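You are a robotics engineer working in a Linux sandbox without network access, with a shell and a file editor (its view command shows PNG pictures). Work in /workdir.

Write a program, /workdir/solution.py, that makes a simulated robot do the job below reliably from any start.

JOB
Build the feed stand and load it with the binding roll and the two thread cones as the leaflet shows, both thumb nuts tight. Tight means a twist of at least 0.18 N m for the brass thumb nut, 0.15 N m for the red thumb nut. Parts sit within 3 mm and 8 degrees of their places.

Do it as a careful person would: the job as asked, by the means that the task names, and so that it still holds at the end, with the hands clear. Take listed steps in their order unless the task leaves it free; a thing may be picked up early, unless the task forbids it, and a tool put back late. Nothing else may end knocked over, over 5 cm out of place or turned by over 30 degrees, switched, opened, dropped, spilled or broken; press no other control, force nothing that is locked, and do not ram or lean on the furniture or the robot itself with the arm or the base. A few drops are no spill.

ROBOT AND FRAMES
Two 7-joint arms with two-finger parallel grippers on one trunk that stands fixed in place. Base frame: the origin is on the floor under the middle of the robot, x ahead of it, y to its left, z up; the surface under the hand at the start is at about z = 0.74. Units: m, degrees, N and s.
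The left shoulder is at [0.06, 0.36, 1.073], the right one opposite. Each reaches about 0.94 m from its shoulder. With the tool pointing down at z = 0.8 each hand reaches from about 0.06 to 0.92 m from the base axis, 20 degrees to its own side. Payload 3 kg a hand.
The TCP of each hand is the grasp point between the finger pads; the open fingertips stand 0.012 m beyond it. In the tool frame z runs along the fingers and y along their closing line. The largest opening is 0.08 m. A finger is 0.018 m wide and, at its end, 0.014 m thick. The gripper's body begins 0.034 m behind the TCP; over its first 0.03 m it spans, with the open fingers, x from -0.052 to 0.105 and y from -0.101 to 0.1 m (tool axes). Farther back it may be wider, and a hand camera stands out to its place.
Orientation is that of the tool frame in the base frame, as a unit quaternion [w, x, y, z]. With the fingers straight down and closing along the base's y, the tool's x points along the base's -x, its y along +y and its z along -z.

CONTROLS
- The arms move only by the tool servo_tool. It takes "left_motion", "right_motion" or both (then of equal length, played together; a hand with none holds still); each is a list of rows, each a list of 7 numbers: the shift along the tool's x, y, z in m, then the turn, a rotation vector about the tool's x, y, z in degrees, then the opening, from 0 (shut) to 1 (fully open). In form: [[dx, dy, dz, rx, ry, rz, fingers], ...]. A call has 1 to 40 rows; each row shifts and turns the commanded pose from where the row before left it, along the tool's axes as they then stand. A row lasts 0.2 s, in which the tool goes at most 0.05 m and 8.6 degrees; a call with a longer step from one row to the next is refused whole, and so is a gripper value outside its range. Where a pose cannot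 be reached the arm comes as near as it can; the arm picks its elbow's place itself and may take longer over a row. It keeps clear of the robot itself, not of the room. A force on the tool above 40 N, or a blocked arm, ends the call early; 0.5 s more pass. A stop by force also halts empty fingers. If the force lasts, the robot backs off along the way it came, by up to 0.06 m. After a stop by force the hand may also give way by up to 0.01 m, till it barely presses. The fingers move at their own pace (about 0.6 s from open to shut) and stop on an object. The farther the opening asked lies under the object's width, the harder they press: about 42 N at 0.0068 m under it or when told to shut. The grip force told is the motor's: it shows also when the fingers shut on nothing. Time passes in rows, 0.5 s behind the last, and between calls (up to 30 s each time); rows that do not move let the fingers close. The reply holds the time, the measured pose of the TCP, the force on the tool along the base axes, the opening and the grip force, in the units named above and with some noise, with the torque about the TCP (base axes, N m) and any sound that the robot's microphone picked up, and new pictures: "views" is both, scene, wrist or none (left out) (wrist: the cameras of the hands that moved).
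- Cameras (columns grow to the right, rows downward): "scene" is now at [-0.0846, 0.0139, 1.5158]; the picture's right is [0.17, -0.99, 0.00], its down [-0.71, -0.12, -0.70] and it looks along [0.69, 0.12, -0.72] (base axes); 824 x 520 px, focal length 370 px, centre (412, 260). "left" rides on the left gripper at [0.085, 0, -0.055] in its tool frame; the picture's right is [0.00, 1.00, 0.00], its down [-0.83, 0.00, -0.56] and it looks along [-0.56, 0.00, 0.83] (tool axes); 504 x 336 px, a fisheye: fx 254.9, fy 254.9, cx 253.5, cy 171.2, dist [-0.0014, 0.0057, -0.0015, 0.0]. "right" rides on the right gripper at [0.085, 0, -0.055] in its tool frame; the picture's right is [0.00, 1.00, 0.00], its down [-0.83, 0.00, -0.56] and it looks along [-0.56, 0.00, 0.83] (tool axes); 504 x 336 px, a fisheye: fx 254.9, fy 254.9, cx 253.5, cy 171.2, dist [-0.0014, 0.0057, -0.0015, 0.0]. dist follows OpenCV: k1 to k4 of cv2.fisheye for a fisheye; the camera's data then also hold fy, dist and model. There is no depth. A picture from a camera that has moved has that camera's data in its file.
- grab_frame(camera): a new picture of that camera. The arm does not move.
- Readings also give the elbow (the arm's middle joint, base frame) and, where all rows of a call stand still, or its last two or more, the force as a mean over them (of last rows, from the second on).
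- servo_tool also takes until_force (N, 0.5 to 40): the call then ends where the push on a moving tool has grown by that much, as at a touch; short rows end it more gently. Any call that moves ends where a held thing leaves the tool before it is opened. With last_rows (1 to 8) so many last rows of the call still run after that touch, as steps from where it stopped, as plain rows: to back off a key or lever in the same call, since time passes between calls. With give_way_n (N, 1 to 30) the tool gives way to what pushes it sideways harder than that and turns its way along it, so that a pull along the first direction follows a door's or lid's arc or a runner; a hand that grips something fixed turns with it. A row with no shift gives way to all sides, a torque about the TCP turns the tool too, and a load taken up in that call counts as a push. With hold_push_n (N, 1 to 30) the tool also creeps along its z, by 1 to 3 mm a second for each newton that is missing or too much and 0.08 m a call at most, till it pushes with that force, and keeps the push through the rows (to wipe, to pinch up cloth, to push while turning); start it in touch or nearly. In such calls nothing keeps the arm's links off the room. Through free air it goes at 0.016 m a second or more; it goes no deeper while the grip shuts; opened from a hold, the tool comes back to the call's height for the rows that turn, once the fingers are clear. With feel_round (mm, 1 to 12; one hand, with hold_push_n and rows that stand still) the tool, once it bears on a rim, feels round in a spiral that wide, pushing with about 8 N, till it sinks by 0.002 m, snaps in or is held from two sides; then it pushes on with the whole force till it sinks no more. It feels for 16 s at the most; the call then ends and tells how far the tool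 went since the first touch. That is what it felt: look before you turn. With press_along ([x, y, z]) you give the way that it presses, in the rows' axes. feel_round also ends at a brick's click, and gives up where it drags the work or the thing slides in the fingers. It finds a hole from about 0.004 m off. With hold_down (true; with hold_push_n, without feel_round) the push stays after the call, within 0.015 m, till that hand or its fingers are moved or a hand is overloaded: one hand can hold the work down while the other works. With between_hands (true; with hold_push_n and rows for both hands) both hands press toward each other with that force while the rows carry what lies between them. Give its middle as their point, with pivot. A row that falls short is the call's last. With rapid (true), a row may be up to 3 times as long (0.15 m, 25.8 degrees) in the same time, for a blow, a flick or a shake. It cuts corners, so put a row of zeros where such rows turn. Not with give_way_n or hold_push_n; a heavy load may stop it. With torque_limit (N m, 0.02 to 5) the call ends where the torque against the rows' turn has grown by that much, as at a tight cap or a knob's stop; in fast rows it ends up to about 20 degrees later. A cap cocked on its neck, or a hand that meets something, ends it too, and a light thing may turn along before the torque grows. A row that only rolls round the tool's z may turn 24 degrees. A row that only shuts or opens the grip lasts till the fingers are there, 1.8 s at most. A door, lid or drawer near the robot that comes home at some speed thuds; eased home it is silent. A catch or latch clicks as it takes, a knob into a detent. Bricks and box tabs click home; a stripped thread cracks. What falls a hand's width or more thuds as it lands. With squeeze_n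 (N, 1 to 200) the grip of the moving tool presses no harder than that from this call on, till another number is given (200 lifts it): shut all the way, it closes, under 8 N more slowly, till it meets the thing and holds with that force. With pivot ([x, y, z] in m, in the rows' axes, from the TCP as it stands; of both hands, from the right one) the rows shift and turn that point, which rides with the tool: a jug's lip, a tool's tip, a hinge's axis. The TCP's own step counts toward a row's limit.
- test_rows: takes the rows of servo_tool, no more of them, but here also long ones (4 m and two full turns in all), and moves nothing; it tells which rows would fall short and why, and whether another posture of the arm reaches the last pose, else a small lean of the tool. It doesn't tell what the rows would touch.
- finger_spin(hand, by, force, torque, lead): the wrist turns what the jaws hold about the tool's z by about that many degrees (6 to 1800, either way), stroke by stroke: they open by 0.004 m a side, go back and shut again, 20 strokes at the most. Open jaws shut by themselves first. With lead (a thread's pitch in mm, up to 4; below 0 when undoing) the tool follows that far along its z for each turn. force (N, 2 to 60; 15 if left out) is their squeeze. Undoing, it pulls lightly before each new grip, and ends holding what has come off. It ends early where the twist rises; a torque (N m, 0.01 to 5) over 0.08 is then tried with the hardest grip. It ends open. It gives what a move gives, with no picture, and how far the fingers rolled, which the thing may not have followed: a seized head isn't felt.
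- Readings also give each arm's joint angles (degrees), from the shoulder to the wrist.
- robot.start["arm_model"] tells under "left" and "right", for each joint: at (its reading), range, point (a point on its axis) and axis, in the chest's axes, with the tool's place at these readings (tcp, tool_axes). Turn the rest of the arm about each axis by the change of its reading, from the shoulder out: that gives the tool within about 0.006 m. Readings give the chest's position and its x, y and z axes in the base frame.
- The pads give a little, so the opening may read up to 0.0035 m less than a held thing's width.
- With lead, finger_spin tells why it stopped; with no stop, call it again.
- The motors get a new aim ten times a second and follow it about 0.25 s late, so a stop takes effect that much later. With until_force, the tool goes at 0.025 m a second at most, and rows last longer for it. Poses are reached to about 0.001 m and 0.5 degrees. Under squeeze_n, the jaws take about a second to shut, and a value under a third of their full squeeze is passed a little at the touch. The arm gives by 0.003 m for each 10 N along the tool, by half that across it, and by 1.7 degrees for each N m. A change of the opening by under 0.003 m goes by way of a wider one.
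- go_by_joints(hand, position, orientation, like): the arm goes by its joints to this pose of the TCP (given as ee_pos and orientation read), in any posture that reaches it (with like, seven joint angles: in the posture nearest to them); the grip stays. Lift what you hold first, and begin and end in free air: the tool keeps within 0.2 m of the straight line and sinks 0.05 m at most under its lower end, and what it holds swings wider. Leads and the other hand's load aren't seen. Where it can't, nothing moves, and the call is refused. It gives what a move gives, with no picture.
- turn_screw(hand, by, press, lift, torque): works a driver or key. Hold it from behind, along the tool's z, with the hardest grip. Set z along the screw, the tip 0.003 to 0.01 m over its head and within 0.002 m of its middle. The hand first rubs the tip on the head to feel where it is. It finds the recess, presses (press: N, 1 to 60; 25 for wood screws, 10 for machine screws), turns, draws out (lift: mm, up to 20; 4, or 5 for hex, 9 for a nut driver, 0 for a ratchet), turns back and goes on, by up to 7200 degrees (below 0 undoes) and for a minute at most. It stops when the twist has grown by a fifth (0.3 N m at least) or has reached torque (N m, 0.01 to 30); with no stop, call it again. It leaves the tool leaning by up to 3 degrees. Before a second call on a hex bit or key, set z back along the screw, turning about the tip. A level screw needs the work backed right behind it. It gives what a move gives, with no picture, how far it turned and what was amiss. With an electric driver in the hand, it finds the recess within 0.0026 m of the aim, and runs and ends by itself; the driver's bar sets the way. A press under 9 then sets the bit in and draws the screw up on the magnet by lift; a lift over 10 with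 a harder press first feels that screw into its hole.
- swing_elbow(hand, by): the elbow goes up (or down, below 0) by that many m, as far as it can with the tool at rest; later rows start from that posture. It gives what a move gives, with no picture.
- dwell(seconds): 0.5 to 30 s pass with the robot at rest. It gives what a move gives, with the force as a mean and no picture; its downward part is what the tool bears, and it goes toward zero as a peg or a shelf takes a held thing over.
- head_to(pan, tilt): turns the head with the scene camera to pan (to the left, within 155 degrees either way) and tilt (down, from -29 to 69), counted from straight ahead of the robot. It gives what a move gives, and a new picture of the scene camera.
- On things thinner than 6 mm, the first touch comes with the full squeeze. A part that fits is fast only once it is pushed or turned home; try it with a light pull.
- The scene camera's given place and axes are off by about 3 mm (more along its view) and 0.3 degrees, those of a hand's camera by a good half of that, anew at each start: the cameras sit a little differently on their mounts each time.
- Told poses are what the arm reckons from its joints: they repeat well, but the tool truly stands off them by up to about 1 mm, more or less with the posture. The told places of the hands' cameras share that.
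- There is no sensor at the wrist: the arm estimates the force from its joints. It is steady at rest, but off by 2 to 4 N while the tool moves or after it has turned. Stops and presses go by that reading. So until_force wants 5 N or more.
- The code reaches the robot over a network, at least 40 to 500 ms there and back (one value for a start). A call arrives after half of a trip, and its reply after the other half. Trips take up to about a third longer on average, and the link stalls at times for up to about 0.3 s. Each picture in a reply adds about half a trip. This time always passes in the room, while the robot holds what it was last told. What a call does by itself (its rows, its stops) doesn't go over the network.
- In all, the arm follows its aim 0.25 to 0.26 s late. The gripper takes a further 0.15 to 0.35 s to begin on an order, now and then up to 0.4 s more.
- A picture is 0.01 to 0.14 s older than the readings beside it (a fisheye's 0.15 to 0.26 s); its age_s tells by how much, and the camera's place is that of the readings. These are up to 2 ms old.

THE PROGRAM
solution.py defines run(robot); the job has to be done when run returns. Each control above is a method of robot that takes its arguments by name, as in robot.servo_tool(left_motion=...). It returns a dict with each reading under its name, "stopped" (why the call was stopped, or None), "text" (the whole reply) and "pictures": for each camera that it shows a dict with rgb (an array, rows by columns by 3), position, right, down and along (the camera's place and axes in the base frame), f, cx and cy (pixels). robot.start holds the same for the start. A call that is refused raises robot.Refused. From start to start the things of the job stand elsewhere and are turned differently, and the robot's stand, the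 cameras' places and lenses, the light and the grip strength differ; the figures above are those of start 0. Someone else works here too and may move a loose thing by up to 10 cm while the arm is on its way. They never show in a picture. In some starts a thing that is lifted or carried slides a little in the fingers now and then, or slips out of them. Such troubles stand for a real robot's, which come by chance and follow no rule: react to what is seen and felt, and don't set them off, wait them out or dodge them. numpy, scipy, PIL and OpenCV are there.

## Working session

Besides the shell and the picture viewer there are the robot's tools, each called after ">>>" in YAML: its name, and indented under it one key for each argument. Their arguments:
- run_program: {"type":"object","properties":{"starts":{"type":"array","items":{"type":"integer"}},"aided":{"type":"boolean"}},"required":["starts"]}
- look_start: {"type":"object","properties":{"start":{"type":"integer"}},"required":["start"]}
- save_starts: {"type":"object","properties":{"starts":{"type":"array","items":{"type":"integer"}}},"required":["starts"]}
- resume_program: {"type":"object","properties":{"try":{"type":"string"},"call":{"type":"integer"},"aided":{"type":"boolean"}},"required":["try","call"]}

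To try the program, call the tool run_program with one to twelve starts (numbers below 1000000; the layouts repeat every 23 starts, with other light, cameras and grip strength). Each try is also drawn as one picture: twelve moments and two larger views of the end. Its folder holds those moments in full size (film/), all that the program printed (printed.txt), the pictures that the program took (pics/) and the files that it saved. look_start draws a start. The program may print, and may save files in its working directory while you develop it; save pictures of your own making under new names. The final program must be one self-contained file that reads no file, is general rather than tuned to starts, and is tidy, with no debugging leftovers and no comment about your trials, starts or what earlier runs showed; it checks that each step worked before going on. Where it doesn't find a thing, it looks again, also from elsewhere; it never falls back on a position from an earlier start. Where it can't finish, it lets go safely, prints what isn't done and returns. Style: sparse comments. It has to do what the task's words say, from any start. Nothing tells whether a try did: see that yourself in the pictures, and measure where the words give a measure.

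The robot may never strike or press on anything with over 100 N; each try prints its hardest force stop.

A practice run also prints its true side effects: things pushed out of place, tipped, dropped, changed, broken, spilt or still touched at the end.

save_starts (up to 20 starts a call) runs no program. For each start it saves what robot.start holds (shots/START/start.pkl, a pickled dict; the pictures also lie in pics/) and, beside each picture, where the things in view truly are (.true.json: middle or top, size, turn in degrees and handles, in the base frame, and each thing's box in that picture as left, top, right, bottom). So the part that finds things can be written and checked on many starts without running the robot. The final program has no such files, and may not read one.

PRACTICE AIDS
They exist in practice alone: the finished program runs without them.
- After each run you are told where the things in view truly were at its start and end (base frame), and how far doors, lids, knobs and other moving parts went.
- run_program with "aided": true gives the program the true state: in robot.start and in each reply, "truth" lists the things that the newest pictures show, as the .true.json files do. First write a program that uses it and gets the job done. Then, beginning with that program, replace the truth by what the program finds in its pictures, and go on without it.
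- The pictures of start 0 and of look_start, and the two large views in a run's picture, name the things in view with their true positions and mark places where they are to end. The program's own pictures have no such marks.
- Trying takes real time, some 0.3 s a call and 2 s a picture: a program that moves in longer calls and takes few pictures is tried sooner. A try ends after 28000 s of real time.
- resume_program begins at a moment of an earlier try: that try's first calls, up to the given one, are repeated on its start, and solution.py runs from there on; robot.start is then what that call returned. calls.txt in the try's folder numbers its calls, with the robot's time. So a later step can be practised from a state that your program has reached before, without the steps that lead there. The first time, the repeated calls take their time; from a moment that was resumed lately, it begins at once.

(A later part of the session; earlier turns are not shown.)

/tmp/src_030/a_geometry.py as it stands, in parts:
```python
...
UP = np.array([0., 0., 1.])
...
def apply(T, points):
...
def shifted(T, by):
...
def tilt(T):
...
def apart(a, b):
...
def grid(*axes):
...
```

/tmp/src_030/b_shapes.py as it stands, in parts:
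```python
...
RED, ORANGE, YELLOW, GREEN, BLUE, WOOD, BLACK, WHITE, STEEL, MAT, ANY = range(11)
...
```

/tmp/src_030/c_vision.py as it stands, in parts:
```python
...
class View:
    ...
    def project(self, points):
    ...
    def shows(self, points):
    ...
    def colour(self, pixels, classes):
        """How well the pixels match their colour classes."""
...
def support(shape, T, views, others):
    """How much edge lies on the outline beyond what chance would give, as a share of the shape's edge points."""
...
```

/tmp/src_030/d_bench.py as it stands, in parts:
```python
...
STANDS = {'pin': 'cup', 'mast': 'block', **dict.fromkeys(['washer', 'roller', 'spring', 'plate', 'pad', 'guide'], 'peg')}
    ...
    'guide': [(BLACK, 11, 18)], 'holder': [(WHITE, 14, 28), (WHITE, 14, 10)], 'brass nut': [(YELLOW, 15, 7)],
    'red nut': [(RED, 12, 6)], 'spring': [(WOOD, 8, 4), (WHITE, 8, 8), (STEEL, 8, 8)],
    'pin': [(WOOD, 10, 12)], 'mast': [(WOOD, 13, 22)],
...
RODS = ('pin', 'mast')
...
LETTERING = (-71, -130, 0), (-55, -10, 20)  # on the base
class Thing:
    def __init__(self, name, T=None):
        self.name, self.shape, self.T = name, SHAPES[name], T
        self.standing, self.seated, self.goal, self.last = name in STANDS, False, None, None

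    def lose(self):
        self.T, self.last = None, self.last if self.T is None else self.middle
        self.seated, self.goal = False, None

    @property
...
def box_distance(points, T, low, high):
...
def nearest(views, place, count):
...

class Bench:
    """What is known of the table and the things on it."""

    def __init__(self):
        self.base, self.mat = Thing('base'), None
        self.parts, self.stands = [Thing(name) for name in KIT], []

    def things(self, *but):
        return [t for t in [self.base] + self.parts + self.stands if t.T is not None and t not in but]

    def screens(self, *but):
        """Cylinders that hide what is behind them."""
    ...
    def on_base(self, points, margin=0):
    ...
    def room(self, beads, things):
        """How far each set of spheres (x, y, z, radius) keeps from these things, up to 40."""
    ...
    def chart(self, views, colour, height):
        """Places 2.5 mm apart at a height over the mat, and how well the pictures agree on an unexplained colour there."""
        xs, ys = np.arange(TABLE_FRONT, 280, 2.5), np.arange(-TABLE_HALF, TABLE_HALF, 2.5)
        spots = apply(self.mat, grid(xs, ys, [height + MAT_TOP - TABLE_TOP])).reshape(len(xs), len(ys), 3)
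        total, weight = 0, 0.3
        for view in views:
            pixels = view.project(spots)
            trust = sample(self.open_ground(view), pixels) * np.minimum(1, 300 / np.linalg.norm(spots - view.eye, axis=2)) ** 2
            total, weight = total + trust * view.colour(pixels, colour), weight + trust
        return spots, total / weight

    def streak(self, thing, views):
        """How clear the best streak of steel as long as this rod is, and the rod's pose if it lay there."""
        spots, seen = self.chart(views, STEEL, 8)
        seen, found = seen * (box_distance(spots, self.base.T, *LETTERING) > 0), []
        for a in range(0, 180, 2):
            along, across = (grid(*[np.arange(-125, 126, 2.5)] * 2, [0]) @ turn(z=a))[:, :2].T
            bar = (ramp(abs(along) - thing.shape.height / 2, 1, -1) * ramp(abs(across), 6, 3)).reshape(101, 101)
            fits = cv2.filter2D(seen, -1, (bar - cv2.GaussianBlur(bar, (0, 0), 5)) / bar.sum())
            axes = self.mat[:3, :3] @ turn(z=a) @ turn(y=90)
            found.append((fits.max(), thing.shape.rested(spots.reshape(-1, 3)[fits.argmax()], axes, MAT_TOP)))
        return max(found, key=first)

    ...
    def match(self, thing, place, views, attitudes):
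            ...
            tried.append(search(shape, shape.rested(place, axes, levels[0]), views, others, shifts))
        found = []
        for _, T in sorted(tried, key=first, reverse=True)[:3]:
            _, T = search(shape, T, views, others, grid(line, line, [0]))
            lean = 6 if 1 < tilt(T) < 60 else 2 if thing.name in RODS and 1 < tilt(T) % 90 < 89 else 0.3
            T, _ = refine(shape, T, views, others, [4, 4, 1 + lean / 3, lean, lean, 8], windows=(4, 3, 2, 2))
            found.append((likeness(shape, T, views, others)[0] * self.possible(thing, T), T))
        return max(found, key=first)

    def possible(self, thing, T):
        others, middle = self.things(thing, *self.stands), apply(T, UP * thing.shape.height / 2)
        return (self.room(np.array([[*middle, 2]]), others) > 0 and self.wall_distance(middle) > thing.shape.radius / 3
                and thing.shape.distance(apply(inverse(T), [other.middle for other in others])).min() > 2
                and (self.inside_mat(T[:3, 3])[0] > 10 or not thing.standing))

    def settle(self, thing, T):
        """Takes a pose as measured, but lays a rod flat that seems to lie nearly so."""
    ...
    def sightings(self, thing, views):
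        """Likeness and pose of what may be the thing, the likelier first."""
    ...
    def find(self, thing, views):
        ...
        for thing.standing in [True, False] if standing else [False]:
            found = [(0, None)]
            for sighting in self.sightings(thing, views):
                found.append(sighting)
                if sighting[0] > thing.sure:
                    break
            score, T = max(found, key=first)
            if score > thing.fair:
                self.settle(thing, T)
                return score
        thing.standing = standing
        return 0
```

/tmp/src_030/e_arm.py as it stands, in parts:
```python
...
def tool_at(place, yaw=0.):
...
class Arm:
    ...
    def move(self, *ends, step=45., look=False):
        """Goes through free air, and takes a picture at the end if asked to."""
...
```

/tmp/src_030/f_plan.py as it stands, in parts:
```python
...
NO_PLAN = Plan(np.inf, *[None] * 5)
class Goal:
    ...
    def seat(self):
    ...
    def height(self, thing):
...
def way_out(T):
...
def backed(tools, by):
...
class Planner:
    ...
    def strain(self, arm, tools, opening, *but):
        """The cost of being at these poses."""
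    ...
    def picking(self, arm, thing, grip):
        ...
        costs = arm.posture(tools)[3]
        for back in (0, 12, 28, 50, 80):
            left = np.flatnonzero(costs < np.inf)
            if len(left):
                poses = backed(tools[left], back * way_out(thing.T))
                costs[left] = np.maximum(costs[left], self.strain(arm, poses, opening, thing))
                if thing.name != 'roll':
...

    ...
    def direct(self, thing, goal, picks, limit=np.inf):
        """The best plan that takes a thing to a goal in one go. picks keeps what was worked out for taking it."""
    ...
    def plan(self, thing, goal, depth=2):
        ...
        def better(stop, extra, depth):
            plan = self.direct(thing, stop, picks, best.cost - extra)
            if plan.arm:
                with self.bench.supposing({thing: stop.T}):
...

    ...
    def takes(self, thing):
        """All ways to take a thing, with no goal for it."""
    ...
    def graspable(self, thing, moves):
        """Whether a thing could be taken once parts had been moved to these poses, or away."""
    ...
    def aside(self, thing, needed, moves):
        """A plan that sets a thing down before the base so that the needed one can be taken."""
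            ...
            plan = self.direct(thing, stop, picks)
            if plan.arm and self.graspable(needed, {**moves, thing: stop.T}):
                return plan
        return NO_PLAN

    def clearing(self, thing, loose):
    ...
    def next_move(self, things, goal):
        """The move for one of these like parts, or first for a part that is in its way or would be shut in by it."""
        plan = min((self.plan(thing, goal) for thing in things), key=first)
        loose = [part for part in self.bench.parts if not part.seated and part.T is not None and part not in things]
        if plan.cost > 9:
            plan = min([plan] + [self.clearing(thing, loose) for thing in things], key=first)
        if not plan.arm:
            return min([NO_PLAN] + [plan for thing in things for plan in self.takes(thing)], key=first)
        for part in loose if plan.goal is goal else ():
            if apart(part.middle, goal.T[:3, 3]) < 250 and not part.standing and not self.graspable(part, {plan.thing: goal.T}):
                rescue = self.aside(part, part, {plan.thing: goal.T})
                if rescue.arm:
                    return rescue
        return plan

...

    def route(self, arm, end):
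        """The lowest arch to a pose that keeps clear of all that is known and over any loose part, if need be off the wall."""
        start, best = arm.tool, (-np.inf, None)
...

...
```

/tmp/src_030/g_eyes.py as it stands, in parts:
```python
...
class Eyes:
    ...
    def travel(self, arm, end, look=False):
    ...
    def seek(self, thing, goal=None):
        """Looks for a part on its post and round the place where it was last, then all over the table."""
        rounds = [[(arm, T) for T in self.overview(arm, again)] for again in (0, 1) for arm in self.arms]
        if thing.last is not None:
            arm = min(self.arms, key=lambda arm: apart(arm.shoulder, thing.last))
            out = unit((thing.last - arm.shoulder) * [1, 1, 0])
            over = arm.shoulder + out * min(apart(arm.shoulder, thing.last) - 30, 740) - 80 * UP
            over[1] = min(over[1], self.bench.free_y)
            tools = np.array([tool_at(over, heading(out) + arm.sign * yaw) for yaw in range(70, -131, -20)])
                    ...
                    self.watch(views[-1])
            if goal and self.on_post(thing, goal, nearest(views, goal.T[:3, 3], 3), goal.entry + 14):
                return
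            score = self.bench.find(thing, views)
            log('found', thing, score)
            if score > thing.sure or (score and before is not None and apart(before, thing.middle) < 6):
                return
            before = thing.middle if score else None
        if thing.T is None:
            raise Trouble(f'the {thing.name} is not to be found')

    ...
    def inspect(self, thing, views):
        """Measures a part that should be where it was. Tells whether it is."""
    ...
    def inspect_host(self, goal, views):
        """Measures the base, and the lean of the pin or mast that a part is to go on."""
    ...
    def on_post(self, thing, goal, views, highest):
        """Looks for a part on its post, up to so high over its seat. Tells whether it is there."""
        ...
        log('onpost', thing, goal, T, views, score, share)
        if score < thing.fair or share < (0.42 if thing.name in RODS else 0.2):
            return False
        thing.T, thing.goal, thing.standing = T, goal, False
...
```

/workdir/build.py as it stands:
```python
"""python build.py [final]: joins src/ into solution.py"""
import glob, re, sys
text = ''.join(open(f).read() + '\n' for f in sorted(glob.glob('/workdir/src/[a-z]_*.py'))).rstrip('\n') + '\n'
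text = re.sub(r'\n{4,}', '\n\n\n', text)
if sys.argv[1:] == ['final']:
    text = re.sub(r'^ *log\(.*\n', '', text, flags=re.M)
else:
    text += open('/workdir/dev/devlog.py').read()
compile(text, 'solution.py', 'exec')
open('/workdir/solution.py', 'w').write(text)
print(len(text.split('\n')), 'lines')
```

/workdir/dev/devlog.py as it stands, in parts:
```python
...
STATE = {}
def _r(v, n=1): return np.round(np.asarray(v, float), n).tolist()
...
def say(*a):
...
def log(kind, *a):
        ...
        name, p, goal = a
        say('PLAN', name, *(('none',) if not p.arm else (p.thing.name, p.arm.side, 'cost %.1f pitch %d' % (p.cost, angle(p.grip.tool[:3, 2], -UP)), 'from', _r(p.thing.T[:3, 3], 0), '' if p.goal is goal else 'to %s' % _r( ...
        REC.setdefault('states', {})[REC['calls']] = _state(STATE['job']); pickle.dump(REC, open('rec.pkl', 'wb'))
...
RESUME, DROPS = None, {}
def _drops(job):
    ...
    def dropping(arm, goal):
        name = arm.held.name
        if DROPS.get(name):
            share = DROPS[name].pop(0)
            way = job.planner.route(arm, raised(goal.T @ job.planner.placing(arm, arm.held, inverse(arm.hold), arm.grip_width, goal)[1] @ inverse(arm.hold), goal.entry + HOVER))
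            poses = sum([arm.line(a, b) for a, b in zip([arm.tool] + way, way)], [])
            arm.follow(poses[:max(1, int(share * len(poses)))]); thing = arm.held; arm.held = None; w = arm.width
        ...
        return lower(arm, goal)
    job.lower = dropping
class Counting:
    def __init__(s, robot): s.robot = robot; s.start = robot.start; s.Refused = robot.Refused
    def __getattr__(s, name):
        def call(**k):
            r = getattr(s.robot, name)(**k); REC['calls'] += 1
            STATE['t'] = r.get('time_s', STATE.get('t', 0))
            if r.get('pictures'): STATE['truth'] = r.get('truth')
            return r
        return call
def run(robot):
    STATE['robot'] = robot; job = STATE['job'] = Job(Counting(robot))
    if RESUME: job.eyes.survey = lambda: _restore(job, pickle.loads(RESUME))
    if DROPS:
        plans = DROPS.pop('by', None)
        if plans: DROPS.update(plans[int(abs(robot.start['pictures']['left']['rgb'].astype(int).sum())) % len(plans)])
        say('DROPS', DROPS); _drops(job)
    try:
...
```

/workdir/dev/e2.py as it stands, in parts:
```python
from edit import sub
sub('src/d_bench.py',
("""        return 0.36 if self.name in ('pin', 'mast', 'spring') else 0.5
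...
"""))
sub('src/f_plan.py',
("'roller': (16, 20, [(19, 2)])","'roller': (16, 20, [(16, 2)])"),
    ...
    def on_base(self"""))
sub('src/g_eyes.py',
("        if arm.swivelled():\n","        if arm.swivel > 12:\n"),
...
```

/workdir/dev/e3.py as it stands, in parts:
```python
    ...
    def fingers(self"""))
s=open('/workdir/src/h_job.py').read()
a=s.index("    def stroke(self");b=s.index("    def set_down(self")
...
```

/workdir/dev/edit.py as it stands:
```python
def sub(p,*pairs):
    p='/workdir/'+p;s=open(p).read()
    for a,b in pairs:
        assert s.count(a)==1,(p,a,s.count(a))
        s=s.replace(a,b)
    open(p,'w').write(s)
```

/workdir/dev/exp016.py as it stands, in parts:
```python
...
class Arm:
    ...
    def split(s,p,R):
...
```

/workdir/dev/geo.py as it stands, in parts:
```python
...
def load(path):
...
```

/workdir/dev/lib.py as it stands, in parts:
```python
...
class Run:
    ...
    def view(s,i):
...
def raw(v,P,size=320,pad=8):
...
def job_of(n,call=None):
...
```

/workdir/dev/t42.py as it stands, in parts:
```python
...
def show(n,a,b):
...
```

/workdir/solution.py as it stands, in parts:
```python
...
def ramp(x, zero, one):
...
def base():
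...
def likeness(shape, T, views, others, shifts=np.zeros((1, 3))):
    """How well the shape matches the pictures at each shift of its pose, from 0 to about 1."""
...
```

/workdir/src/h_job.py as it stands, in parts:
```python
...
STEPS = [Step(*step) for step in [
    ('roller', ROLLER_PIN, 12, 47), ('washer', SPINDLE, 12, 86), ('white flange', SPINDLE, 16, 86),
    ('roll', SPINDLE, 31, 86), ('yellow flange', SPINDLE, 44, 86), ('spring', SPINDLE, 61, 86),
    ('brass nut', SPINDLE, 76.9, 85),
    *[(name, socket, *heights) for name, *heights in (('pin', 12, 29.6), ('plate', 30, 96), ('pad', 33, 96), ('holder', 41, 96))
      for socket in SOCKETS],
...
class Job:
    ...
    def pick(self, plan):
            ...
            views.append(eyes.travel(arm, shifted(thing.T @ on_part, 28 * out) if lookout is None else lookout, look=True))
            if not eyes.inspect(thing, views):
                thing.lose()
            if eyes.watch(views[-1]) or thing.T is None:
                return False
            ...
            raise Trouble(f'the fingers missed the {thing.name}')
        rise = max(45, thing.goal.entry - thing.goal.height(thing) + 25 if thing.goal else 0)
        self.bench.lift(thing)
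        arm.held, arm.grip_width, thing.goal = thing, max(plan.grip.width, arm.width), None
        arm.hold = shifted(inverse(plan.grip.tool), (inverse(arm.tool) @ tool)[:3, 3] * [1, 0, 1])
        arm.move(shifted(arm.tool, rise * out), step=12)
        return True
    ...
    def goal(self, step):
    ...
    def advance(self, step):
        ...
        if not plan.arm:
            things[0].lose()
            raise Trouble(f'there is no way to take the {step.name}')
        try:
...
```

View /workdir/pics/show.png

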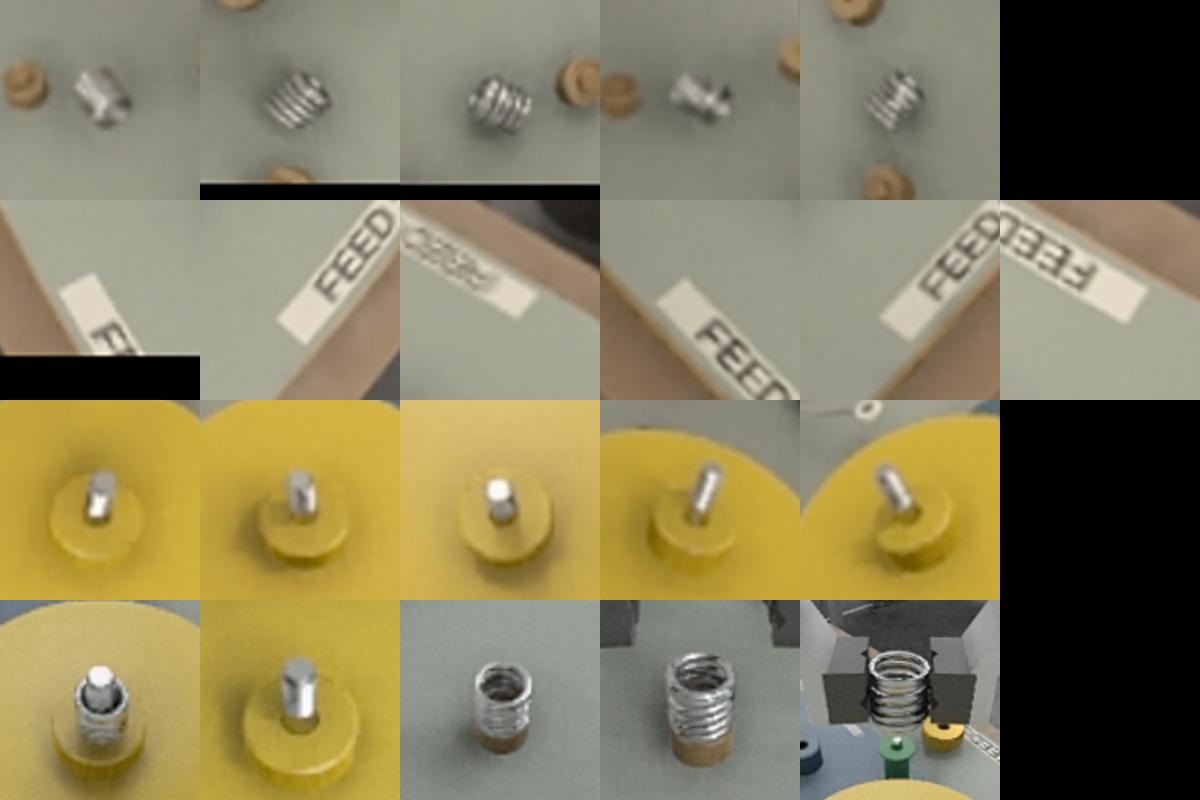

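```bash
cd /workdir; sed -n '/mast slipped/,$p' runs/030_start18/log.txt | grep -E "PLAN|TROUBLE|found|streak|gone|mast|holder" | cut -c1-175 | head -50; grep -B6 "mast slipped" runs/030_start18/log.txt | cut -c1-175
```

```text
 333   792 TROUBLE the mast slipped out of the fingers
 338   806 streak 0.2426845688722985 [np.float64(0.5309654373060108), np.float64(0.6654810475504119), np.float64(0.599140750056397), np.float64(0.6241482463762533)]
 338   806 found mast 0.67 [787.7, -133.5, 770.0] t89 False
 338   806 PLAN holder holder right cost 15.0 pitch 77 from [937.0, -350.0, 758.0] to [595.0, -360.0, 769.0]
 339   814   inspect holder [-35.0, 0.9, -3.2] [-0.5, 0.1, 165.0] score 1.03 share 0.06 TRUE-est [0.9, -2.1, 2.0] tilt 96
 339   814 PLAN holder black cone right cost 0.2 pitch 0 from [826.0, -419.0, 740.0] to [674.0, -199.0, 752.0]
 352   848 PLAN holder holder right cost 27.1 pitch 117 from [902.0, -349.0, 755.0] to [784.0, -192.0, 769.0]
 353   876   inspect holder [0.3, -0.5, 0.9] [0.0, 0.0, 0.2] score 1.05 share 0.32 TRUE-est [0.6, -1.6, 1.1] tilt 96
 354   880   inspect holder [-0.1, -1.1, 1.6] [0.1, 0.4, 0.1] score 0.87 share 0.16 TRUE-est [0.7, -0.6, -0.3] tilt 96
 364   900   inspect holder [4.5, 2.5, -0.6] [2.6, 1.7, -1.0] score 0.99 share 0.30 TRUE-est [0.4, -1.1, 1.4] tilt 96
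 364   900 PLAN holder holder right cost 18.4 pitch 77 from [789.0, -189.0, 769.0] to [574.0, -272.0, 769.0]
 365   920   inspect holder [1.6, 0.5, -1.5] [-2.2, -1.2, -0.2] score 1.03 share 0.27 TRUE-est [-1.3, -1.5, 2.1] tilt 96
 366   924   inspect holder [-0.6, -0.9, 2.1] [0.0, -0.0, 0.1] score 0.87 share 0.15 TRUE-est [-0.6, -0.7, -0.0] tilt 96
 370   932 TROUBLE the holder slipped out of the fingers
 375   946   onpost holder [0.3, -0.3, 65.4] t0.4 score 0.38 share 0.28 TRUE-est [0.1, 97.4, -62.0] tilt 4
 375   946 found holder 0.95 [799.2, -224.9, 768.0] t95 False
 375   946 PLAN holder holder right cost 16.9 pitch 89 from [799.0, -225.0, 768.0] to [744.0, -347.0, 769.0]
 376   980   inspect holder [0.1, -0.0, 2.0] [0.1, 0.8, -0.5] score 0.84 share 0.22 TRUE-est [0.0, -0.2, -0.7] tilt 96
 377   984   inspect holder [-0.0, -0.2, 0.1] [0.1, 0.4, 0.3] score 0.90 share 0.21 TRUE-est [0.0, -0.1, -0.7] tilt 96
 387  1006   inspect holder [-2.7, 2.1, -0.4] [-0.9, 0.3, -0.9] score 0.89 share 0.20 TRUE-est [-0.0, -0.6, 0.5] tilt 96
 387  1006 PLAN holder holder right cost 7.7 pitch 52 from [742.0, -345.0, 769.0] 
 388  1012   inspect holder [-1.4, 0.1, -1.0] [-0.0, -0.3, -1.2] score 0.73 share 0.11 TRUE-est [1.0, -0.5, 1.4] tilt 96
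 389  1016   inspect holder [1.4, -0.4, -0.2] [1.7, -0.9, 0.6] score 0.80 share 0.15 TRUE-est [-0.3, -0.3, 1.0] tilt 96
 396  1032   AIM holder true miss [2.09, 0.01] tool [0.78, -1.61] believed [1.41, -0.39] tilt 1
 400  1039   AIM holder true miss [2.04, -0.99] tool [1.22, -0.91] believed [1.01, -0.76] tilt 4
 406  1051   onpost holder [-0.0, 0.1, -0.1] t0.8 score 0.50 share 0.40 TRUE-est [0.2, -0.1, -0.3] tilt 0
 406  1051 PLAN black cone black cone right cost 0.0 pitch 0 from [675.0, -200.0, 752.0] 
 423  1091 PLAN red cone red cone right cost 0.0 pitch 0 from [680.0, -378.0, 753.0] 
 326   772 PLAN holder mast right cost 0.9 pitch 0 from [845.0, -338.0, 752.0] to [574.0, 61.0, 752.0]
 327   778   inspect mast [-0.0, -0.8, 0.0] [-0.5, -0.0, -0.9] score 0.75 share 0.15 
 328   781   inspect mast [-0.2, 0.6, -0.2] [0.5, 0.0, -1.2] score 0.79 share 0.13 
 331   787   grip w 11.8 (12.0) F [-0.8, 0.9, -0.1] 26.3
 333   792 STOPPED stopped in row 14 (right hand): the held thing left the tool; the commanded pose is now the measured one [618.5, -7.3, 1029.1]
 333   792 SOUND ['heard: thud']
 333   792 TROUBLE the mast slipped out of the fingers
```

```bash
cd /workdir/dev; export OMP_NUM_THREADS=1; cat > t82.py <<'E'
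from lib import *
import collections
out=collections.defaultdict(list)
LAST={}
def log(kind,*a):
    if kind=='onpost': LAST['r']=a
for d in sorted(glob.glob('/workdir/runs/027_*')+glob.glob('/workdir/runs/030_*'))[int(sys.argv[1])::2]:
    n=d.split('/')[-1].replace('start','');R=Run(n);calls=sorted(R.rec['states'])
    if n=='030_3': continue
    for f in R.fits:
        if f['kind']!='onpost' or len(f['views'])!=1: continue
        c=[c for c in calls if c>=f['call']]
        if not c or c[0]-f['call']>4 or f['views'][0] not in R.files: continue
        job=job_of(n,c[0]);b=job.bench;v=R.view(f['views'][0])
        th=[p for p in b.parts if p.name==f['name'] and p.seated and np.linalg.norm(p.T[:3,3]-f['T'][:3,3])<5]
        if not th: continue
        th=th[0];step=th.goal.step
        def test(t,goal):
            keep=(t.T,t.goal,t.standing,t.seated);t.T=None
            job.eyes.on_post(t,goal,[v],goal.entry+14)
            _,_,T,_,score,share=LAST['r'];sup=support(t.shape,T,[v],b.screens(t))
            t.T,t.goal,t.standing,t.seated=keep
            return score,share,sup,T[2,3]-goal.seat[2,3],n
        out[th.name,1].append(test(th,th.goal))
        nxt=[s for s in STEPS[STEPS.index(step)+1:] if s.post==step.post][:1]
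        if step.name=='washer': nxt+=[STEPS[-3]]*0
        for s in nxt+([STEPS[8]] if step==STEPS[7] else [])+([STEPS[-3]] if step.name=='red cone' else [])+([STEPS[1]] if step.name=='roller' else []):
            t=[p for p in b.parts if p.name==s.name and not p.seated][0]
            out[s.name,0].append(test(t,job.goal(s)))
pickle.dump(dict(out),open('/tmp/post%s.pkl'%sys.argv[1],'wb'))
E
cat > t82s.py <<'E'
import pickle,numpy as np,collections
O=collections.defaultdict(list)
for k in '01':
    for key,l in pickle.load(open('/tmp/post%s.pkl'%k,'rb')).items(): O[key]+=l
for name in dict.fromkeys(k[0] for k in O):
    for pos in (1,0):
        A=np.array([r[:4] for r in O.get((name,pos),[])])
        if len(A): print('%-13s %s n%2d'%(name,'+' if pos else '-',len(A)),' | '.join('%s %.2f %.2f %.2f'%(nm,*np.percentile(A[:,k],[0,50,100])) for k,nm in enumerate(('score','share','sup'))),'h %.0f..%.0f'%(A[:,3].min(),A[:,3].max()))
E
(timeout 550 python t82.py 0 2>&1 | tail -3 &) ; timeout 550 python t82.py 1 2>&1 | tail -3; sleep 15; python t82s.py | head -40
```

```text
    _,_,T,_,score,share=LAST['r'];sup=support(t.shape,T,[v],b.screens(t))
                        ~~~~^^^^^
KeyError: 'r'
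    _,_,T,_,score,share=LAST['r'];sup=support(t.shape,T,[v],b.screens(t))
                        ~~~~^^^^^
KeyError: 'r'Traceback (most recent call last):
  File "/workdir/dev/t82s.py", line 4, in <module>
    for key,l in pickle.load(open('/tmp/post%s.pkl'%k,'rb')).items(): O[key]+=l
                             ~~~~^^^^^^^^^^^^^^^^^^^^^^^^^^
FileNotFoundError: [Errno 2] No such file or directory: '/tmp/post0.pkl'
```

```bash
cd /workdir/dev; export OMP_NUM_THREADS=1; sed -i "s/^for d in sorted(glob/import lib;lib.log=log\nfor d in sorted(glob/" t82.py; timeout 550 python t82.py 0 2>&1 | tail -3 & cd /workdir/dev; timeout 550 python t82.py 1 2>&1 | tail -3; wait; python t82s.py | head -40
```

```text
roller        + n23 score 0.76 0.81 0.85 | share 0.54 0.64 0.74 | sup 0.12 0.17 0.24 h -1..1
washer        + n23 score 0.99 1.01 1.02 | share 0.70 0.77 0.85 | sup 0.26 0.29 0.33 h -1..1
washer        - n23 score 0.03 0.05 0.12 | share 0.02 0.05 0.15 | sup -0.07 -0.06 -0.02 h -2..88
white flange  + n23 score 0.75 0.81 0.89 | share 0.52 0.66 0.78 | sup 0.19 0.25 0.33 h -1..0
white flange  - n23 score 0.04 0.05 0.07 | share 0.02 0.04 0.06 | sup -0.09 -0.08 -0.07 h 5..86
roll          + n23 score 0.80 0.88 0.92 | share 0.83 0.90 0.97 | sup 0.31 0.39 0.42 h -1..2
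roll          - n23 score 0.05 0.09 0.17 | share 0.02 0.05 0.09 | sup -0.10 -0.10 -0.08 h -2..71
yellow flange + n23 score 0.77 0.84 0.86 | share 0.59 0.70 0.76 | sup 0.21 0.25 0.27 h -1..0
yellow flange - n23 score 0.09 0.14 0.16 | share 0.05 0.08 0.13 | sup -0.08 -0.08 -0.07 h -2..29
spring        + n23 score 0.80 0.88 0.93 | share 0.49 0.66 0.89 | sup 0.12 0.20 0.28 h -1..4
spring        - n23 score 0.36 0.46 0.53 | share 0.14 0.20 0.31 | sup -0.04 -0.02 0.03 h 1..5
brass nut     + n23 score 0.70 0.73 0.77 | share 0.61 0.67 0.76 | sup 0.13 0.16 0.20 h -0..0
brass nut     - n23 score 0.19 0.34 0.36 | share 0.05 0.11 0.16 | sup -0.07 -0.06 -0.05 h -3..14
pin           + n46 score 0.44 0.52 0.66 | share 0.58 0.81 0.93 | sup 0.33 0.53 0.67 h -1..1
pin           - n23 score 0.30 0.32 0.35 | share 0.19 0.24 0.31 | sup -0.01 0.09 0.17 h 10..18
plate         + n46 score 0.59 0.69 0.75 | share 0.43 0.66 0.80 | sup 0.05 0.17 0.27 h -3..2
plate         - n46 score 0.06 0.08 0.11 | share 0.01 0.05 0.10 | sup -0.10 -0.09 -0.09 h 61..68
pad           + n46 score 0.86 0.91 1.00 | share 0.66 0.89 0.99 | sup 0.21 0.25 0.29 h 0..3
pad           - n46 score 0.07 0.11 0.15 | share 0.05 0.19 0.30 | sup -0.08 -0.05 -0.04 h -2..55
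holder        + n46 score 0.51 0.72 0.81 | share 0.35 0.49 0.58 | sup 0.02 0.14 0.21 h -2..1
holder        - n46 score 0.13 0.18 0.24 | share 0.08 0.19 0.31 | sup -0.07 -0.03 0.04 h 13..66
black cone    + n23 score 0.76 0.79 0.86 | share 0.44 0.55 0.66 | sup 0.07 0.18 0.21 h -3..0
black cone    - n23 score 0.13 0.18 0.33 | share 0.10 0.16 0.20 | sup -0.05 -0.03 -0.02 h 14..71
red cone      + n22 score 0.89 0.93 0.94 | share 0.41 0.49 0.58 | sup 0.13 0.17 0.25 h -1..3
red cone      - n23 score 0.08 0.16 0.28 | share 0.08 0.17 0.33 | sup -0.05 -0.04 -0.02 h -2..71
mast          + n21 score 0.50 0.61 0.71 | share 0.49 0.63 0.84 | sup 0.10 0.15 0.21 h -1..31
mast          - n22 score 0.22 0.35 0.38 | share 0.19 0.35 0.39 | sup -0.03 0.07 0.09 h 28..32
guide         + n21 score 0.57 0.64 0.81 | share 0.53 0.70 0.84 | sup 0.06 0.09 0.13 h -0..5
guide         - n21 score 0.07 0.14 0.23 | share 0.08 0.13 0.19 | sup -0.08 -0.06 -0.02 h -3..31
red nut       - n21 score 0.11 0.14 0.16 | share 0.05 0.10 0.15 | sup -0.08 -0.07 -0.07 h -0..23
```

```bash
cd /workdir/dev; export OMP_NUM_THREADS=1; cat > t83.py <<'E'
from lib import *
R=Run('030_3')
box=lambda c,r: np.array(c)+grid([-r,r],[-r,r],[-r,r])
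rows=[]
for c,r in (([674,349,759],14),([562,150,752],40)):
    a=[];b=[]
    for i in [143,144,145,149,150,151]:
        if i not in R.files: a.append(np.zeros((200,200,3),np.uint8));b.append(a[-1]);continue
        v=R.view(i);a.append(raw(v,box(c,r),200));keep=v.rgb
        m=v.colours.reshape(11,*v.clear.shape);v.rgb=(255*np.dstack([m[STEEL],m[WHITE],m[MAT]*.5])**(1/.7));b.append(raw(v,box(c,r),200));v.rgb=keep
        px=v.project(np.array([c],float))[0].astype(int);L=np.log(v.image[px[1]-3:px[1]+4,px[0]-3:px[0]+4]).reshape(-1,3)
        print(i,c,np.median(L[:,0]-L[:,1]).round(3),np.median(L[:,2]-L[:,1]).round(3),np.median(L[:,1]).round(2))
    rows+=[np.hstack(a),np.hstack(b)]
cv2.imwrite('/workdir/pics/show.png',np.vstack(rows)[...,::-1])
b=job_of('030_3',145).bench;print(b.mat[:3,3])
E
python t83.py | head -20
```

```text
143 [674, 349, 759] 0.037 0.068 0.03
144 [674, 349, 759] 0.035 0.056 -0.08
145 [674, 349, 759] 0.032 0.065 -0.24
150 [674, 349, 759] 0.031 0.062 -0.1
151 [674, 349, 759] 0.03 0.024 0.0
143 [562, 150, 752] nan nan nan
144 [562, 150, 752] 0.053 0.015 0.21
145 [562, 150, 752] 0.053 0.016 0.08
150 [562, 150, 752] 0.053 0.015 0.14
151 [562, 150, 752] 0.05 0.014 0.12
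[715.41745556 109.96612984 739.95992619]
numpy/_core/fromnumeric.py:3860: RuntimeWarning: Mean of empty slice.
  return _methods._mean(a, axis=axis, dtype=dtype,
numpy/_core/_methods.py:144: RuntimeWarning: invalid value encountered in divide
  ret = ret.dtype.type(ret / rcount)
```

View /workdir/pics/show.png

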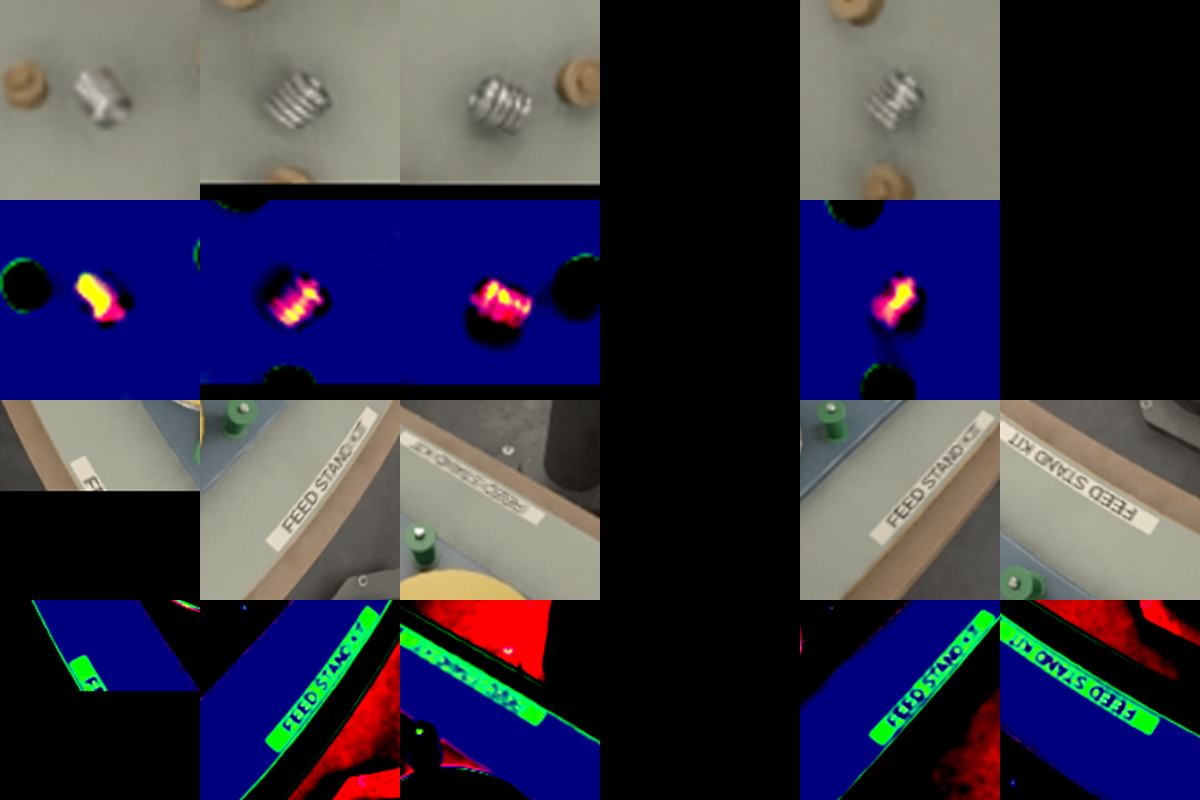

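```bash
cd /workdir/dev; export OMP_NUM_THREADS=1; python - <<'E'
from edit import sub
sub('src/d_bench.py',
("'spring': [(WOOD, 8, 4), (WHITE, 8, 8), (STEEL, 8, 8)],","'spring': [(WOOD, 8, 4), (STEEL, 8, 10)],"),
("""        self.standing, self.seated, self.goal, self.last = name in STANDS, False, None, None

    def lose(self):
        self.T, self.last = None, self.last if self.T is None else self.middle
        self.seated, self.goal = False, None
""","""        self.standing, self.seated, self.goal, self.last, self.misses = name in STANDS, False, None, None, []

    def lose(self, mistaken=False):
        if self.T is not None:
            self.last = self.middle
            self.misses += [self.middle] * mistaken
        self.T, self.seated, self.goal = None, False, None

    def doubt(self, T):
        \"\"\"How much less to trust a sighting at a place where the thing was sought in vain.\"\"\"
        return 0.3 * any(apart(miss, apply(T, UP * self.shape.height / 2)) < 12 for miss in self.misses)
"""),
("""            found = [(0, None)]
            for sighting in self.sightings(thing, views):
                found.append(sighting)
                if sighting[0] > thing.sure:
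                    break
            score, T = max(found, key=first)
            if score > thing.fair:
                self.settle(thing, T)
                return score
""","""            found = []
            for score, T in self.sightings(thing, views):
                if score > thing.fair:
                    found.append((score - thing.doubt(T), T))
                    if found[-1][0] > thing.sure:
                        break
            if found:
                score, T = max(found, key=first)
                self.settle(thing, T)
                return score
"""),
("""        others, middle = self.things(thing, *self.stands), apply(T, UP * thing.shape.height / 2)
        return (self.room(np.array([[*middle, 2]]), others) > 0 and""","""        others, middle = self.things(thing, *self.stands), apply(T, UP * thing.shape.height / 2)
        core = min(thing.shape.radius, thing.shape.height / 2, 7) - 2
        return (self.room(np.array([[*middle, core]]), others) > 0 and"""))
sub('src/g_eyes.py',
("""        \"\"\"Looks for a part on its post and round the place where it was last, then all over the table.\"\"\"
""","""        \"\"\"Looks for a part on its post and round the place where it was last, then all over the table.\"\"\"
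        if goal and thing.last is not None and apart(thing.last, goal.T[:3, 3]) < 60:
            views = [self.travel(*self.planner.vantage(goal), look=True)]
            self.inspect_host(goal, views)
            if self.on_post(thing, goal, views, goal.entry + 14):
                return
"""),
("""            if goal and self.on_post(thing, goal, nearest(views, goal.T[:3, 3], 3), goal.entry + 14):
                return
""",""),
("""            if score > thing.sure or (score and before is not None and apart(before, thing.middle) < 6):
                return
            before = thing.middle if score else None
        if thing.T is None:
""","""            if score > thing.sure or (score > thing.fair and before is not None and apart(before, thing.middle) < 6):
                return
            before = thing.middle if score else None
        if thing.T is None:
"""),
("""        if score < thing.fair or share < (0.42 if thing.name in RODS else 0.2):
""","""        if score + share < {'spring': 1.05, 'pin': 0.85, 'mast': 0.88}.get(thing.name, 0.73):
"""))
sub('src/f_plan.py',
("""        for back in (0, 12, 28, 50, 80):
            left = np.flatnonzero(costs < np.inf)
            if len(left):
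                poses = backed(tools[left], back * way_out(thing.T))
""","""        leaning = 8 < tilt(thing.T) < 60
        for back in [*np.outer([0, 12, 28, 50, 80], way_out(thing.T)), *np.outer([20, 45] * int(leaning), UP)]:
            left = np.flatnonzero(costs < np.inf)
            if len(left):
                poses = backed(tools[left], back)
"""),
("""            plan = self.direct(thing, stop, picks, best.cost - extra)
""","""            plan = self.direct(thing, stop, picks, best.cost - extra) if extra < best.cost else NO_PLAN
"""),
("""            if plan.arm and self.graspable(needed, {**moves, thing: stop.T}):
                return plan
        return NO_PLAN
""","""            if plan.arm and self.graspable(needed, {**moves, thing: stop.T}):
                return plan
        return min([NO_PLAN, *self.takes(thing)], key=first) if thing.lying else NO_PLAN
"""),
("""        plan = min((self.plan(thing, goal) for thing in things), key=first)
        loose = [part for part in self.bench.parts if not part.seated and part.T is not None and part not in things]
""","""        loose = [part for part in self.bench.parts if not part.seated and part.T is not None and part not in things]
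        for part in loose:
            if self.bench.on_base(apply(part.T, np.outer([0, 0.5, 1], UP * part.shape.height))).any() and not part.goal:
                if (rescue := self.aside(part, part, {})).arm:
                    return rescue
        plan = min((self.plan(thing, goal) for thing in things), key=first)
"""),
("""                rescue = self.aside(part, part, {plan.thing: goal.T})
                if rescue.arm:
""","""                if (rescue := self.aside(part, part, {plan.thing: goal.T})).arm:
"""),
("""    def route(self, arm, end):
""","""    def vantage(self, goal):
        \"\"\"An arm and a pose for a close look at a post.\"\"\"
        top = 180 if goal.step.name == 'mast' else 85 if goal.step.name == 'pin' else goal.entry
        choices = grid([60, 90, 130], range(0, 360, 20))
        tools = np.array([tool_at(goal.T[:3, 3] + UP * (top + back), yaw) for back, yaw in choices])
        costs = [self.strain(arm, tools, 80) + choices[:, 0] / 30 for arm in self.arms]
        k, n = np.unravel_index(np.argmin(costs), np.shape(costs))
        return self.arms[k], tools[n]

    def route(self, arm, end):
"""))
sub('src/h_job.py',
("""            if not eyes.inspect(thing, views):
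                thing.lose()
""","""            if not eyes.inspect(thing, views):
                thing.lose(mistaken=True)
"""),
("""        rise = max(45, thing.goal.entry - thing.goal.height(thing) + 25 if thing.goal else 0)
""","""        rise = max(45, thing.goal.entry - thing.goal.height(thing) + 25) * out if thing.goal else 45 * UP
"""),
("arm.move(shifted(arm.tool, rise * out), step=12)","arm.move(shifted(arm.tool, rise), step=12)"),
("            things[0].lose()\n","            things[0].lose(mistaken=True)\n"))
sub('dev/devlog.py',
("'' if p.goal is goal else 'to %s' % _r(p.goal.T[:3, 3], 0)","'' if p.goal is goal else 'to %s' % _r(p.goal.T[:3, 3], 0) if p.goal else 'FETCH'"),
("""    job.lower = dropping
""","""    job.lower = dropping
    advance, undone, count, skipped = job.advance, job.undone, {}, []
    def advancing(step):
        count[step] = count.get(step, 0) + 1
        if count[step] > 8 or (count[step] > 3 and STATE.get('unfound') == step):
            say('SKIPPED', step.name); print('SKIPPED', step.name); skipped.extend(s for s in STEPS[STEPS.index(step):] if s.post == step.post)
            for p in job.bench.parts:
                if p.T is None and p.last is not None: p.last = None
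            return
        try: advance(step)
        except Trouble as t:
            if 'not to be found' in str(t): STATE['unfound'] = step; count[step] += 3
            raise
    job.advance, job.undone = advancing, lambda: [s for s in undone() if s not in skipped]
"""),
("        if DROPS.get(name):\n            share = DROPS[name].pop(0)\n","        if DROPS.get(name):\n            share = DROPS[name].pop(0)\n            if share is None: share = RANDOM.uniform(0.1, 0.95)\n"),
("        say('DROPS', DROPS); _drops(job)","        global RANDOM\n        RANDOM = np.random.default_rng(int(robot.start['pictures']['left']['rgb'].astype(int).sum()))\n        say('DROPS', DROPS); _drops(job)"))
E
cat > t84.py <<'E'
from lib import *
import lib
lib.log=lambda k,*a: print('   ',k,*[x for x in a if np.isscalar(x)]) if k in('streak',) else None
R=Run('030_3')
for call,ids in ((145,[143,144,145]),(151,[149,150,151]),(156,[154,155,156])):
    job=job_of('030_3',call);b=job.bench;t=part(job,'spring');t.goal=None;t.seated=False;t.T=None;t.last=np.array([695,209,890.]);t.standing=False
    V=[R.view(i) for i in ids if i in R.files]
    for s,T in b.sightings(t,V): print(call,len(V),'%.2f'%s,apply(T,[0,0,8]).round(),T[:3,2].round(2))
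E
python t84.py | head -20
```

```text
145 3 0.00 [675. 189. 760.] [ 0. -0.  1.]
145 3 0.66 [678. 351. 760.] [ 1.   -0.01  0.  ]
145 3 0.63 [627.  84. 772.] [0.98 0.   0.21]
145 3 0.60 [627.  64. 772.] [0.98 0.04 0.21]
145 3 0.61 [630.  -2. 760.] [-0. -0.  1.]
151 2 0.00 [675. 189. 760.] [ 0. -0.  1.]
151 2 0.58 [672. 349. 760.] [ 0.51 -0.86  0.  ]
151 2 0.60 [629.  54. 760.] [ 0. -0.  1.]
151 2 0.71 [628.  16. 761.] [ 0.98 -0.    0.21]
151 2 0.62 [628.  -2. 760.] [-0. -0.  1.]
156 3 0.00 [675. 189. 760.] [ 0. -0.  1.]
156 3 0.59 [674. 349. 760.] [0. 0. 1.]
156 3 0.61 [627.  63. 773.] [0.98 0.04 0.21]
156 3 0.66 [628.  12. 761.] [0.6  0.78 0.21]
156 3 0.59 [630.  -2. 760.] [-0.  0.  1.]
```

```bash
cd /workdir/dev; export OMP_NUM_THREADS=1; python - <<'E'
from edit import sub
sub('src/d_bench.py',
("""        return spots, total / weight
""","""        return spots, total / weight * ((colour != STEEL) | (box_distance(spots, self.base.T, *LETTERING) > 0))
"""),
("""        spots, seen = self.chart(views, STEEL, 8)
        seen, found = seen * (box_distance(spots, self.base.T, *LETTERING) > 0), []
""","""        (spots, seen), found = self.chart(views, STEEL, 8), []
"""))
E
python t84.py | head -20; cd ..; python build.py; cat >> solution.py <<'E'
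N = [None]
DROPS = {'by': [{'spring': N*1, 'pin': N*1, 'holder': N*1, 'mast': N*1, 'red nut': N*1, 'washer': N*1, 'plate': N*1},
                {'roller': N*1, 'spring': N*1, 'brass nut': N*1, 'pin': N*2, 'black cone': N*1, 'mast': N*1, 'guide': N*1},
                {'white flange': N*1, 'spring': N*1, 'pin': N*1, 'pad': N*1, 'red cone': N*1, 'mast': N*1, 'guide': N*1, 'red nut': N*1},
                {'roll': N*1, 'yellow flange': N*1, 'brass nut': N*1, 'pin': N*1, 'holder': N*2, 'plate': N*1, 'mast': N*1}]}
E
```

```text
145 3 0.00 [675. 189. 760.] [ 0. -0.  1.]
145 3 0.66 [678. 351. 760.] [ 1.   -0.01  0.  ]
145 3 0.53 [844. 245. 764.] [0.49 0.56 0.67]
145 3 0.00 [869. 239. 760.] [-0.  0.  1.]
145 3 0.81 [808. 282. 764.] [-0.53 -0.01  0.85]
151 2 0.00 [675. 189. 760.] [ 0. -0.  1.]
151 2 0.58 [672. 349. 760.] [ 0.51 -0.86  0.  ]
151 2 0.68 [818. 284. 762.] [-0.74 -0.06  0.67]
151 2 0.77 [555.  89. 747.] [-0.15  0.    0.99]
151 2 0.58 [813. 181. 760.] [-0.  0.  1.]
156 3 0.00 [675. 189. 760.] [ 0. -0.  1.]
156 3 0.59 [674. 349. 760.] [0. 0. 1.]
156 3 0.63 [852. 230. 792.] [ 0. -0.  1.]
156 3 0.84 [809. 282. 764.] [-0.64 -0.    0.76]
156 3 0.48 [844. 245. 764.] [0.49 0.56 0.67]
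1963 lines
```

```bash
cd /workdir/dev; export OMP_NUM_THREADS=1; cat > t84.py <<'E'
from lib import *
import lib
R=Run('030_3')
for call,ids in ((145,[143,144,145]),(151,[149,150,151]),(156,[154,155,156])):
    job=job_of('030_3',call);b=job.bench;t=part(job,'spring');t.goal=None;t.seated=False;t.T=None;t.last=np.array([695,209,890.]);t.standing=False
    V=[R.view(i) for i in ids if i in R.files]
    for s,T in b.sightings(t,V):
        m=apply(T,[0,0,8]);pts=m+grid([-4,0,4],[-4,0,4],[0,4])
        st=[v.colour(v.project(pts),STEEL).mean() for v in V if v.shows(m[None])[0]]
        print(call,len(V),'%.2f'%s,m.round(),T[:3,2].round(2),np.round(st,2))
E
python t84.py | head -20
```

```text
145 3 0.00 [675. 189. 760.] [ 0. -0.  1.] [0.   0.   0.02]
145 3 0.66 [678. 351. 760.] [ 1.   -0.01  0.  ] [0.47 0.47 0.59]
145 3 0.53 [844. 245. 764.] [0.49 0.56 0.67] [0.   0.02]
145 3 0.00 [869. 239. 760.] [-0.  0.  1.] [0.03 0.18]
145 3 0.81 [808. 282. 764.] [-0.53 -0.01  0.85] [0.11 0.07]
151 2 0.00 [675. 189. 760.] [ 0. -0.  1.] [0.]
151 2 0.58 [672. 349. 760.] [ 0.51 -0.86  0.  ] [0.78]
151 2 0.68 [818. 284. 762.] [-0.74 -0.06  0.67] [0.16]
151 2 0.77 [555.  89. 747.] [-0.15  0.    0.99] [0.06 0.1 ]
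151 2 0.58 [813. 181. 760.] [-0.  0.  1.] [0.08]
156 3 0.00 [675. 189. 760.] [ 0. -0.  1.] [0.   0.   0.04]
156 3 0.59 [674. 349. 760.] [0. 0. 1.] [0.88 0.78 0.92]
156 3 0.63 [852. 230. 792.] [ 0. -0.  1.] [0. 0.]
156 3 0.84 [809. 282. 764.] [-0.64 -0.    0.76] [0.27 0.12]
156 3 0.48 [844. 245. 764.] [0.49 0.56 0.67] [0.01 0.02]
```

```bash
cd /workdir/dev; export OMP_NUM_THREADS=1; python - <<'E'
from edit import sub
sub('src/d_bench.py',
("""            found.append((likeness(shape, T, views, others)[0] * self.possible(thing, T), T))
""","""            score = likeness(shape, T, views, others)[0] * self.possible(thing, T)
            if thing.name == 'spring' and not thing.standing:
                score *= ramp(sheen(apply(T, UP * shape.height / 2), views), 0.1, 0.4)
            found.append((score, T))
"""),
("""class Bench:
""","""def sheen(place, views):
    \"\"\"How much of the surroundings of a place looks like steel.\"\"\"
    points = place + grid([-4, 0, 4], [-4, 0, 4], [0, 4])
    return np.mean([view.colour(view.project(points), STEEL).mean() for view in nearest(views, place, 3)] or [0])


class Bench:
"""))
E
python t84.py | head -20 | cut -c1-60; cd ..; python build.py; cat > /tmp/drops.txt <<'E'
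N = [None]
DROPS = {'by': [{'spring': N*1, 'pin': N*1, 'holder': N*1, 'mast': N*1, 'red nut': N*1, 'washer': N*1, 'plate': N*1},
                {'roller': N*1, 'spring': N*1, 'brass nut': N*1, 'pin': N*2, 'black cone': N*1, 'mast': N*1, 'guide': N*1},
                {'white flange': N*1, 'spring': N*1, 'pin': N*1, 'pad': N*1, 'red cone': N*1, 'mast': N*1, 'guide': N*1, 'red nut': N*1},
                {'roll': N*1, 'yellow flange': N*1, 'brass nut': N*1, 'pin': N*1, 'holder': N*2, 'plate': N*1, 'mast': N*1}]}
E
cat /tmp/drops.txt >> solution.py
```

```text
145 3 0.00 [675. 189. 760.] [ 0. -0.  1.] [0.   0.   0.02]
145 3 0.66 [678. 351. 760.] [ 1.   -0.01  0.  ] [0.47 0.47 0
145 3 0.00 [849. 247. 760.] [ 0. -0.  1.] [0.02 0.07]
145 3 0.00 [869. 239. 760.] [-0.  0.  1.] [0.03 0.18]
145 3 0.00 [806. 282. 760.] [ 0. -0.  1.] [0.04 0.07]
151 2 0.00 [675. 189. 760.] [ 0. -0.  1.] [0.]
151 2 0.58 [672. 349. 760.] [ 0.51 -0.86  0.  ] [0.78]
151 2 0.13 [818. 284. 762.] [-0.74 -0.06  0.67] [0.16]
151 2 0.04 [555. 101. 760.] [ 0.  0. -1.] [0.15 0.08]
151 2 0.07 [816. 180. 762.] [-0.72  0.    0.69] [0.13]
156 3 0.00 [675. 189. 760.] [ 0. -0.  1.] [0.   0.   0.04]
156 3 0.59 [674. 349. 760.] [0. 0. 1.] [0.88 0.78 0.92]
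156 3 0.00 [852. 230. 792.] [ 0. -0.  1.] [0. 0.]
156 3 0.27 [809. 282. 764.] [-0.64 -0.    0.76] [0.27 0.12]
156 3 0.26 [858. 248. 760.] [-0. -0.  1.] [0.38 0.19]
1972 lines
```

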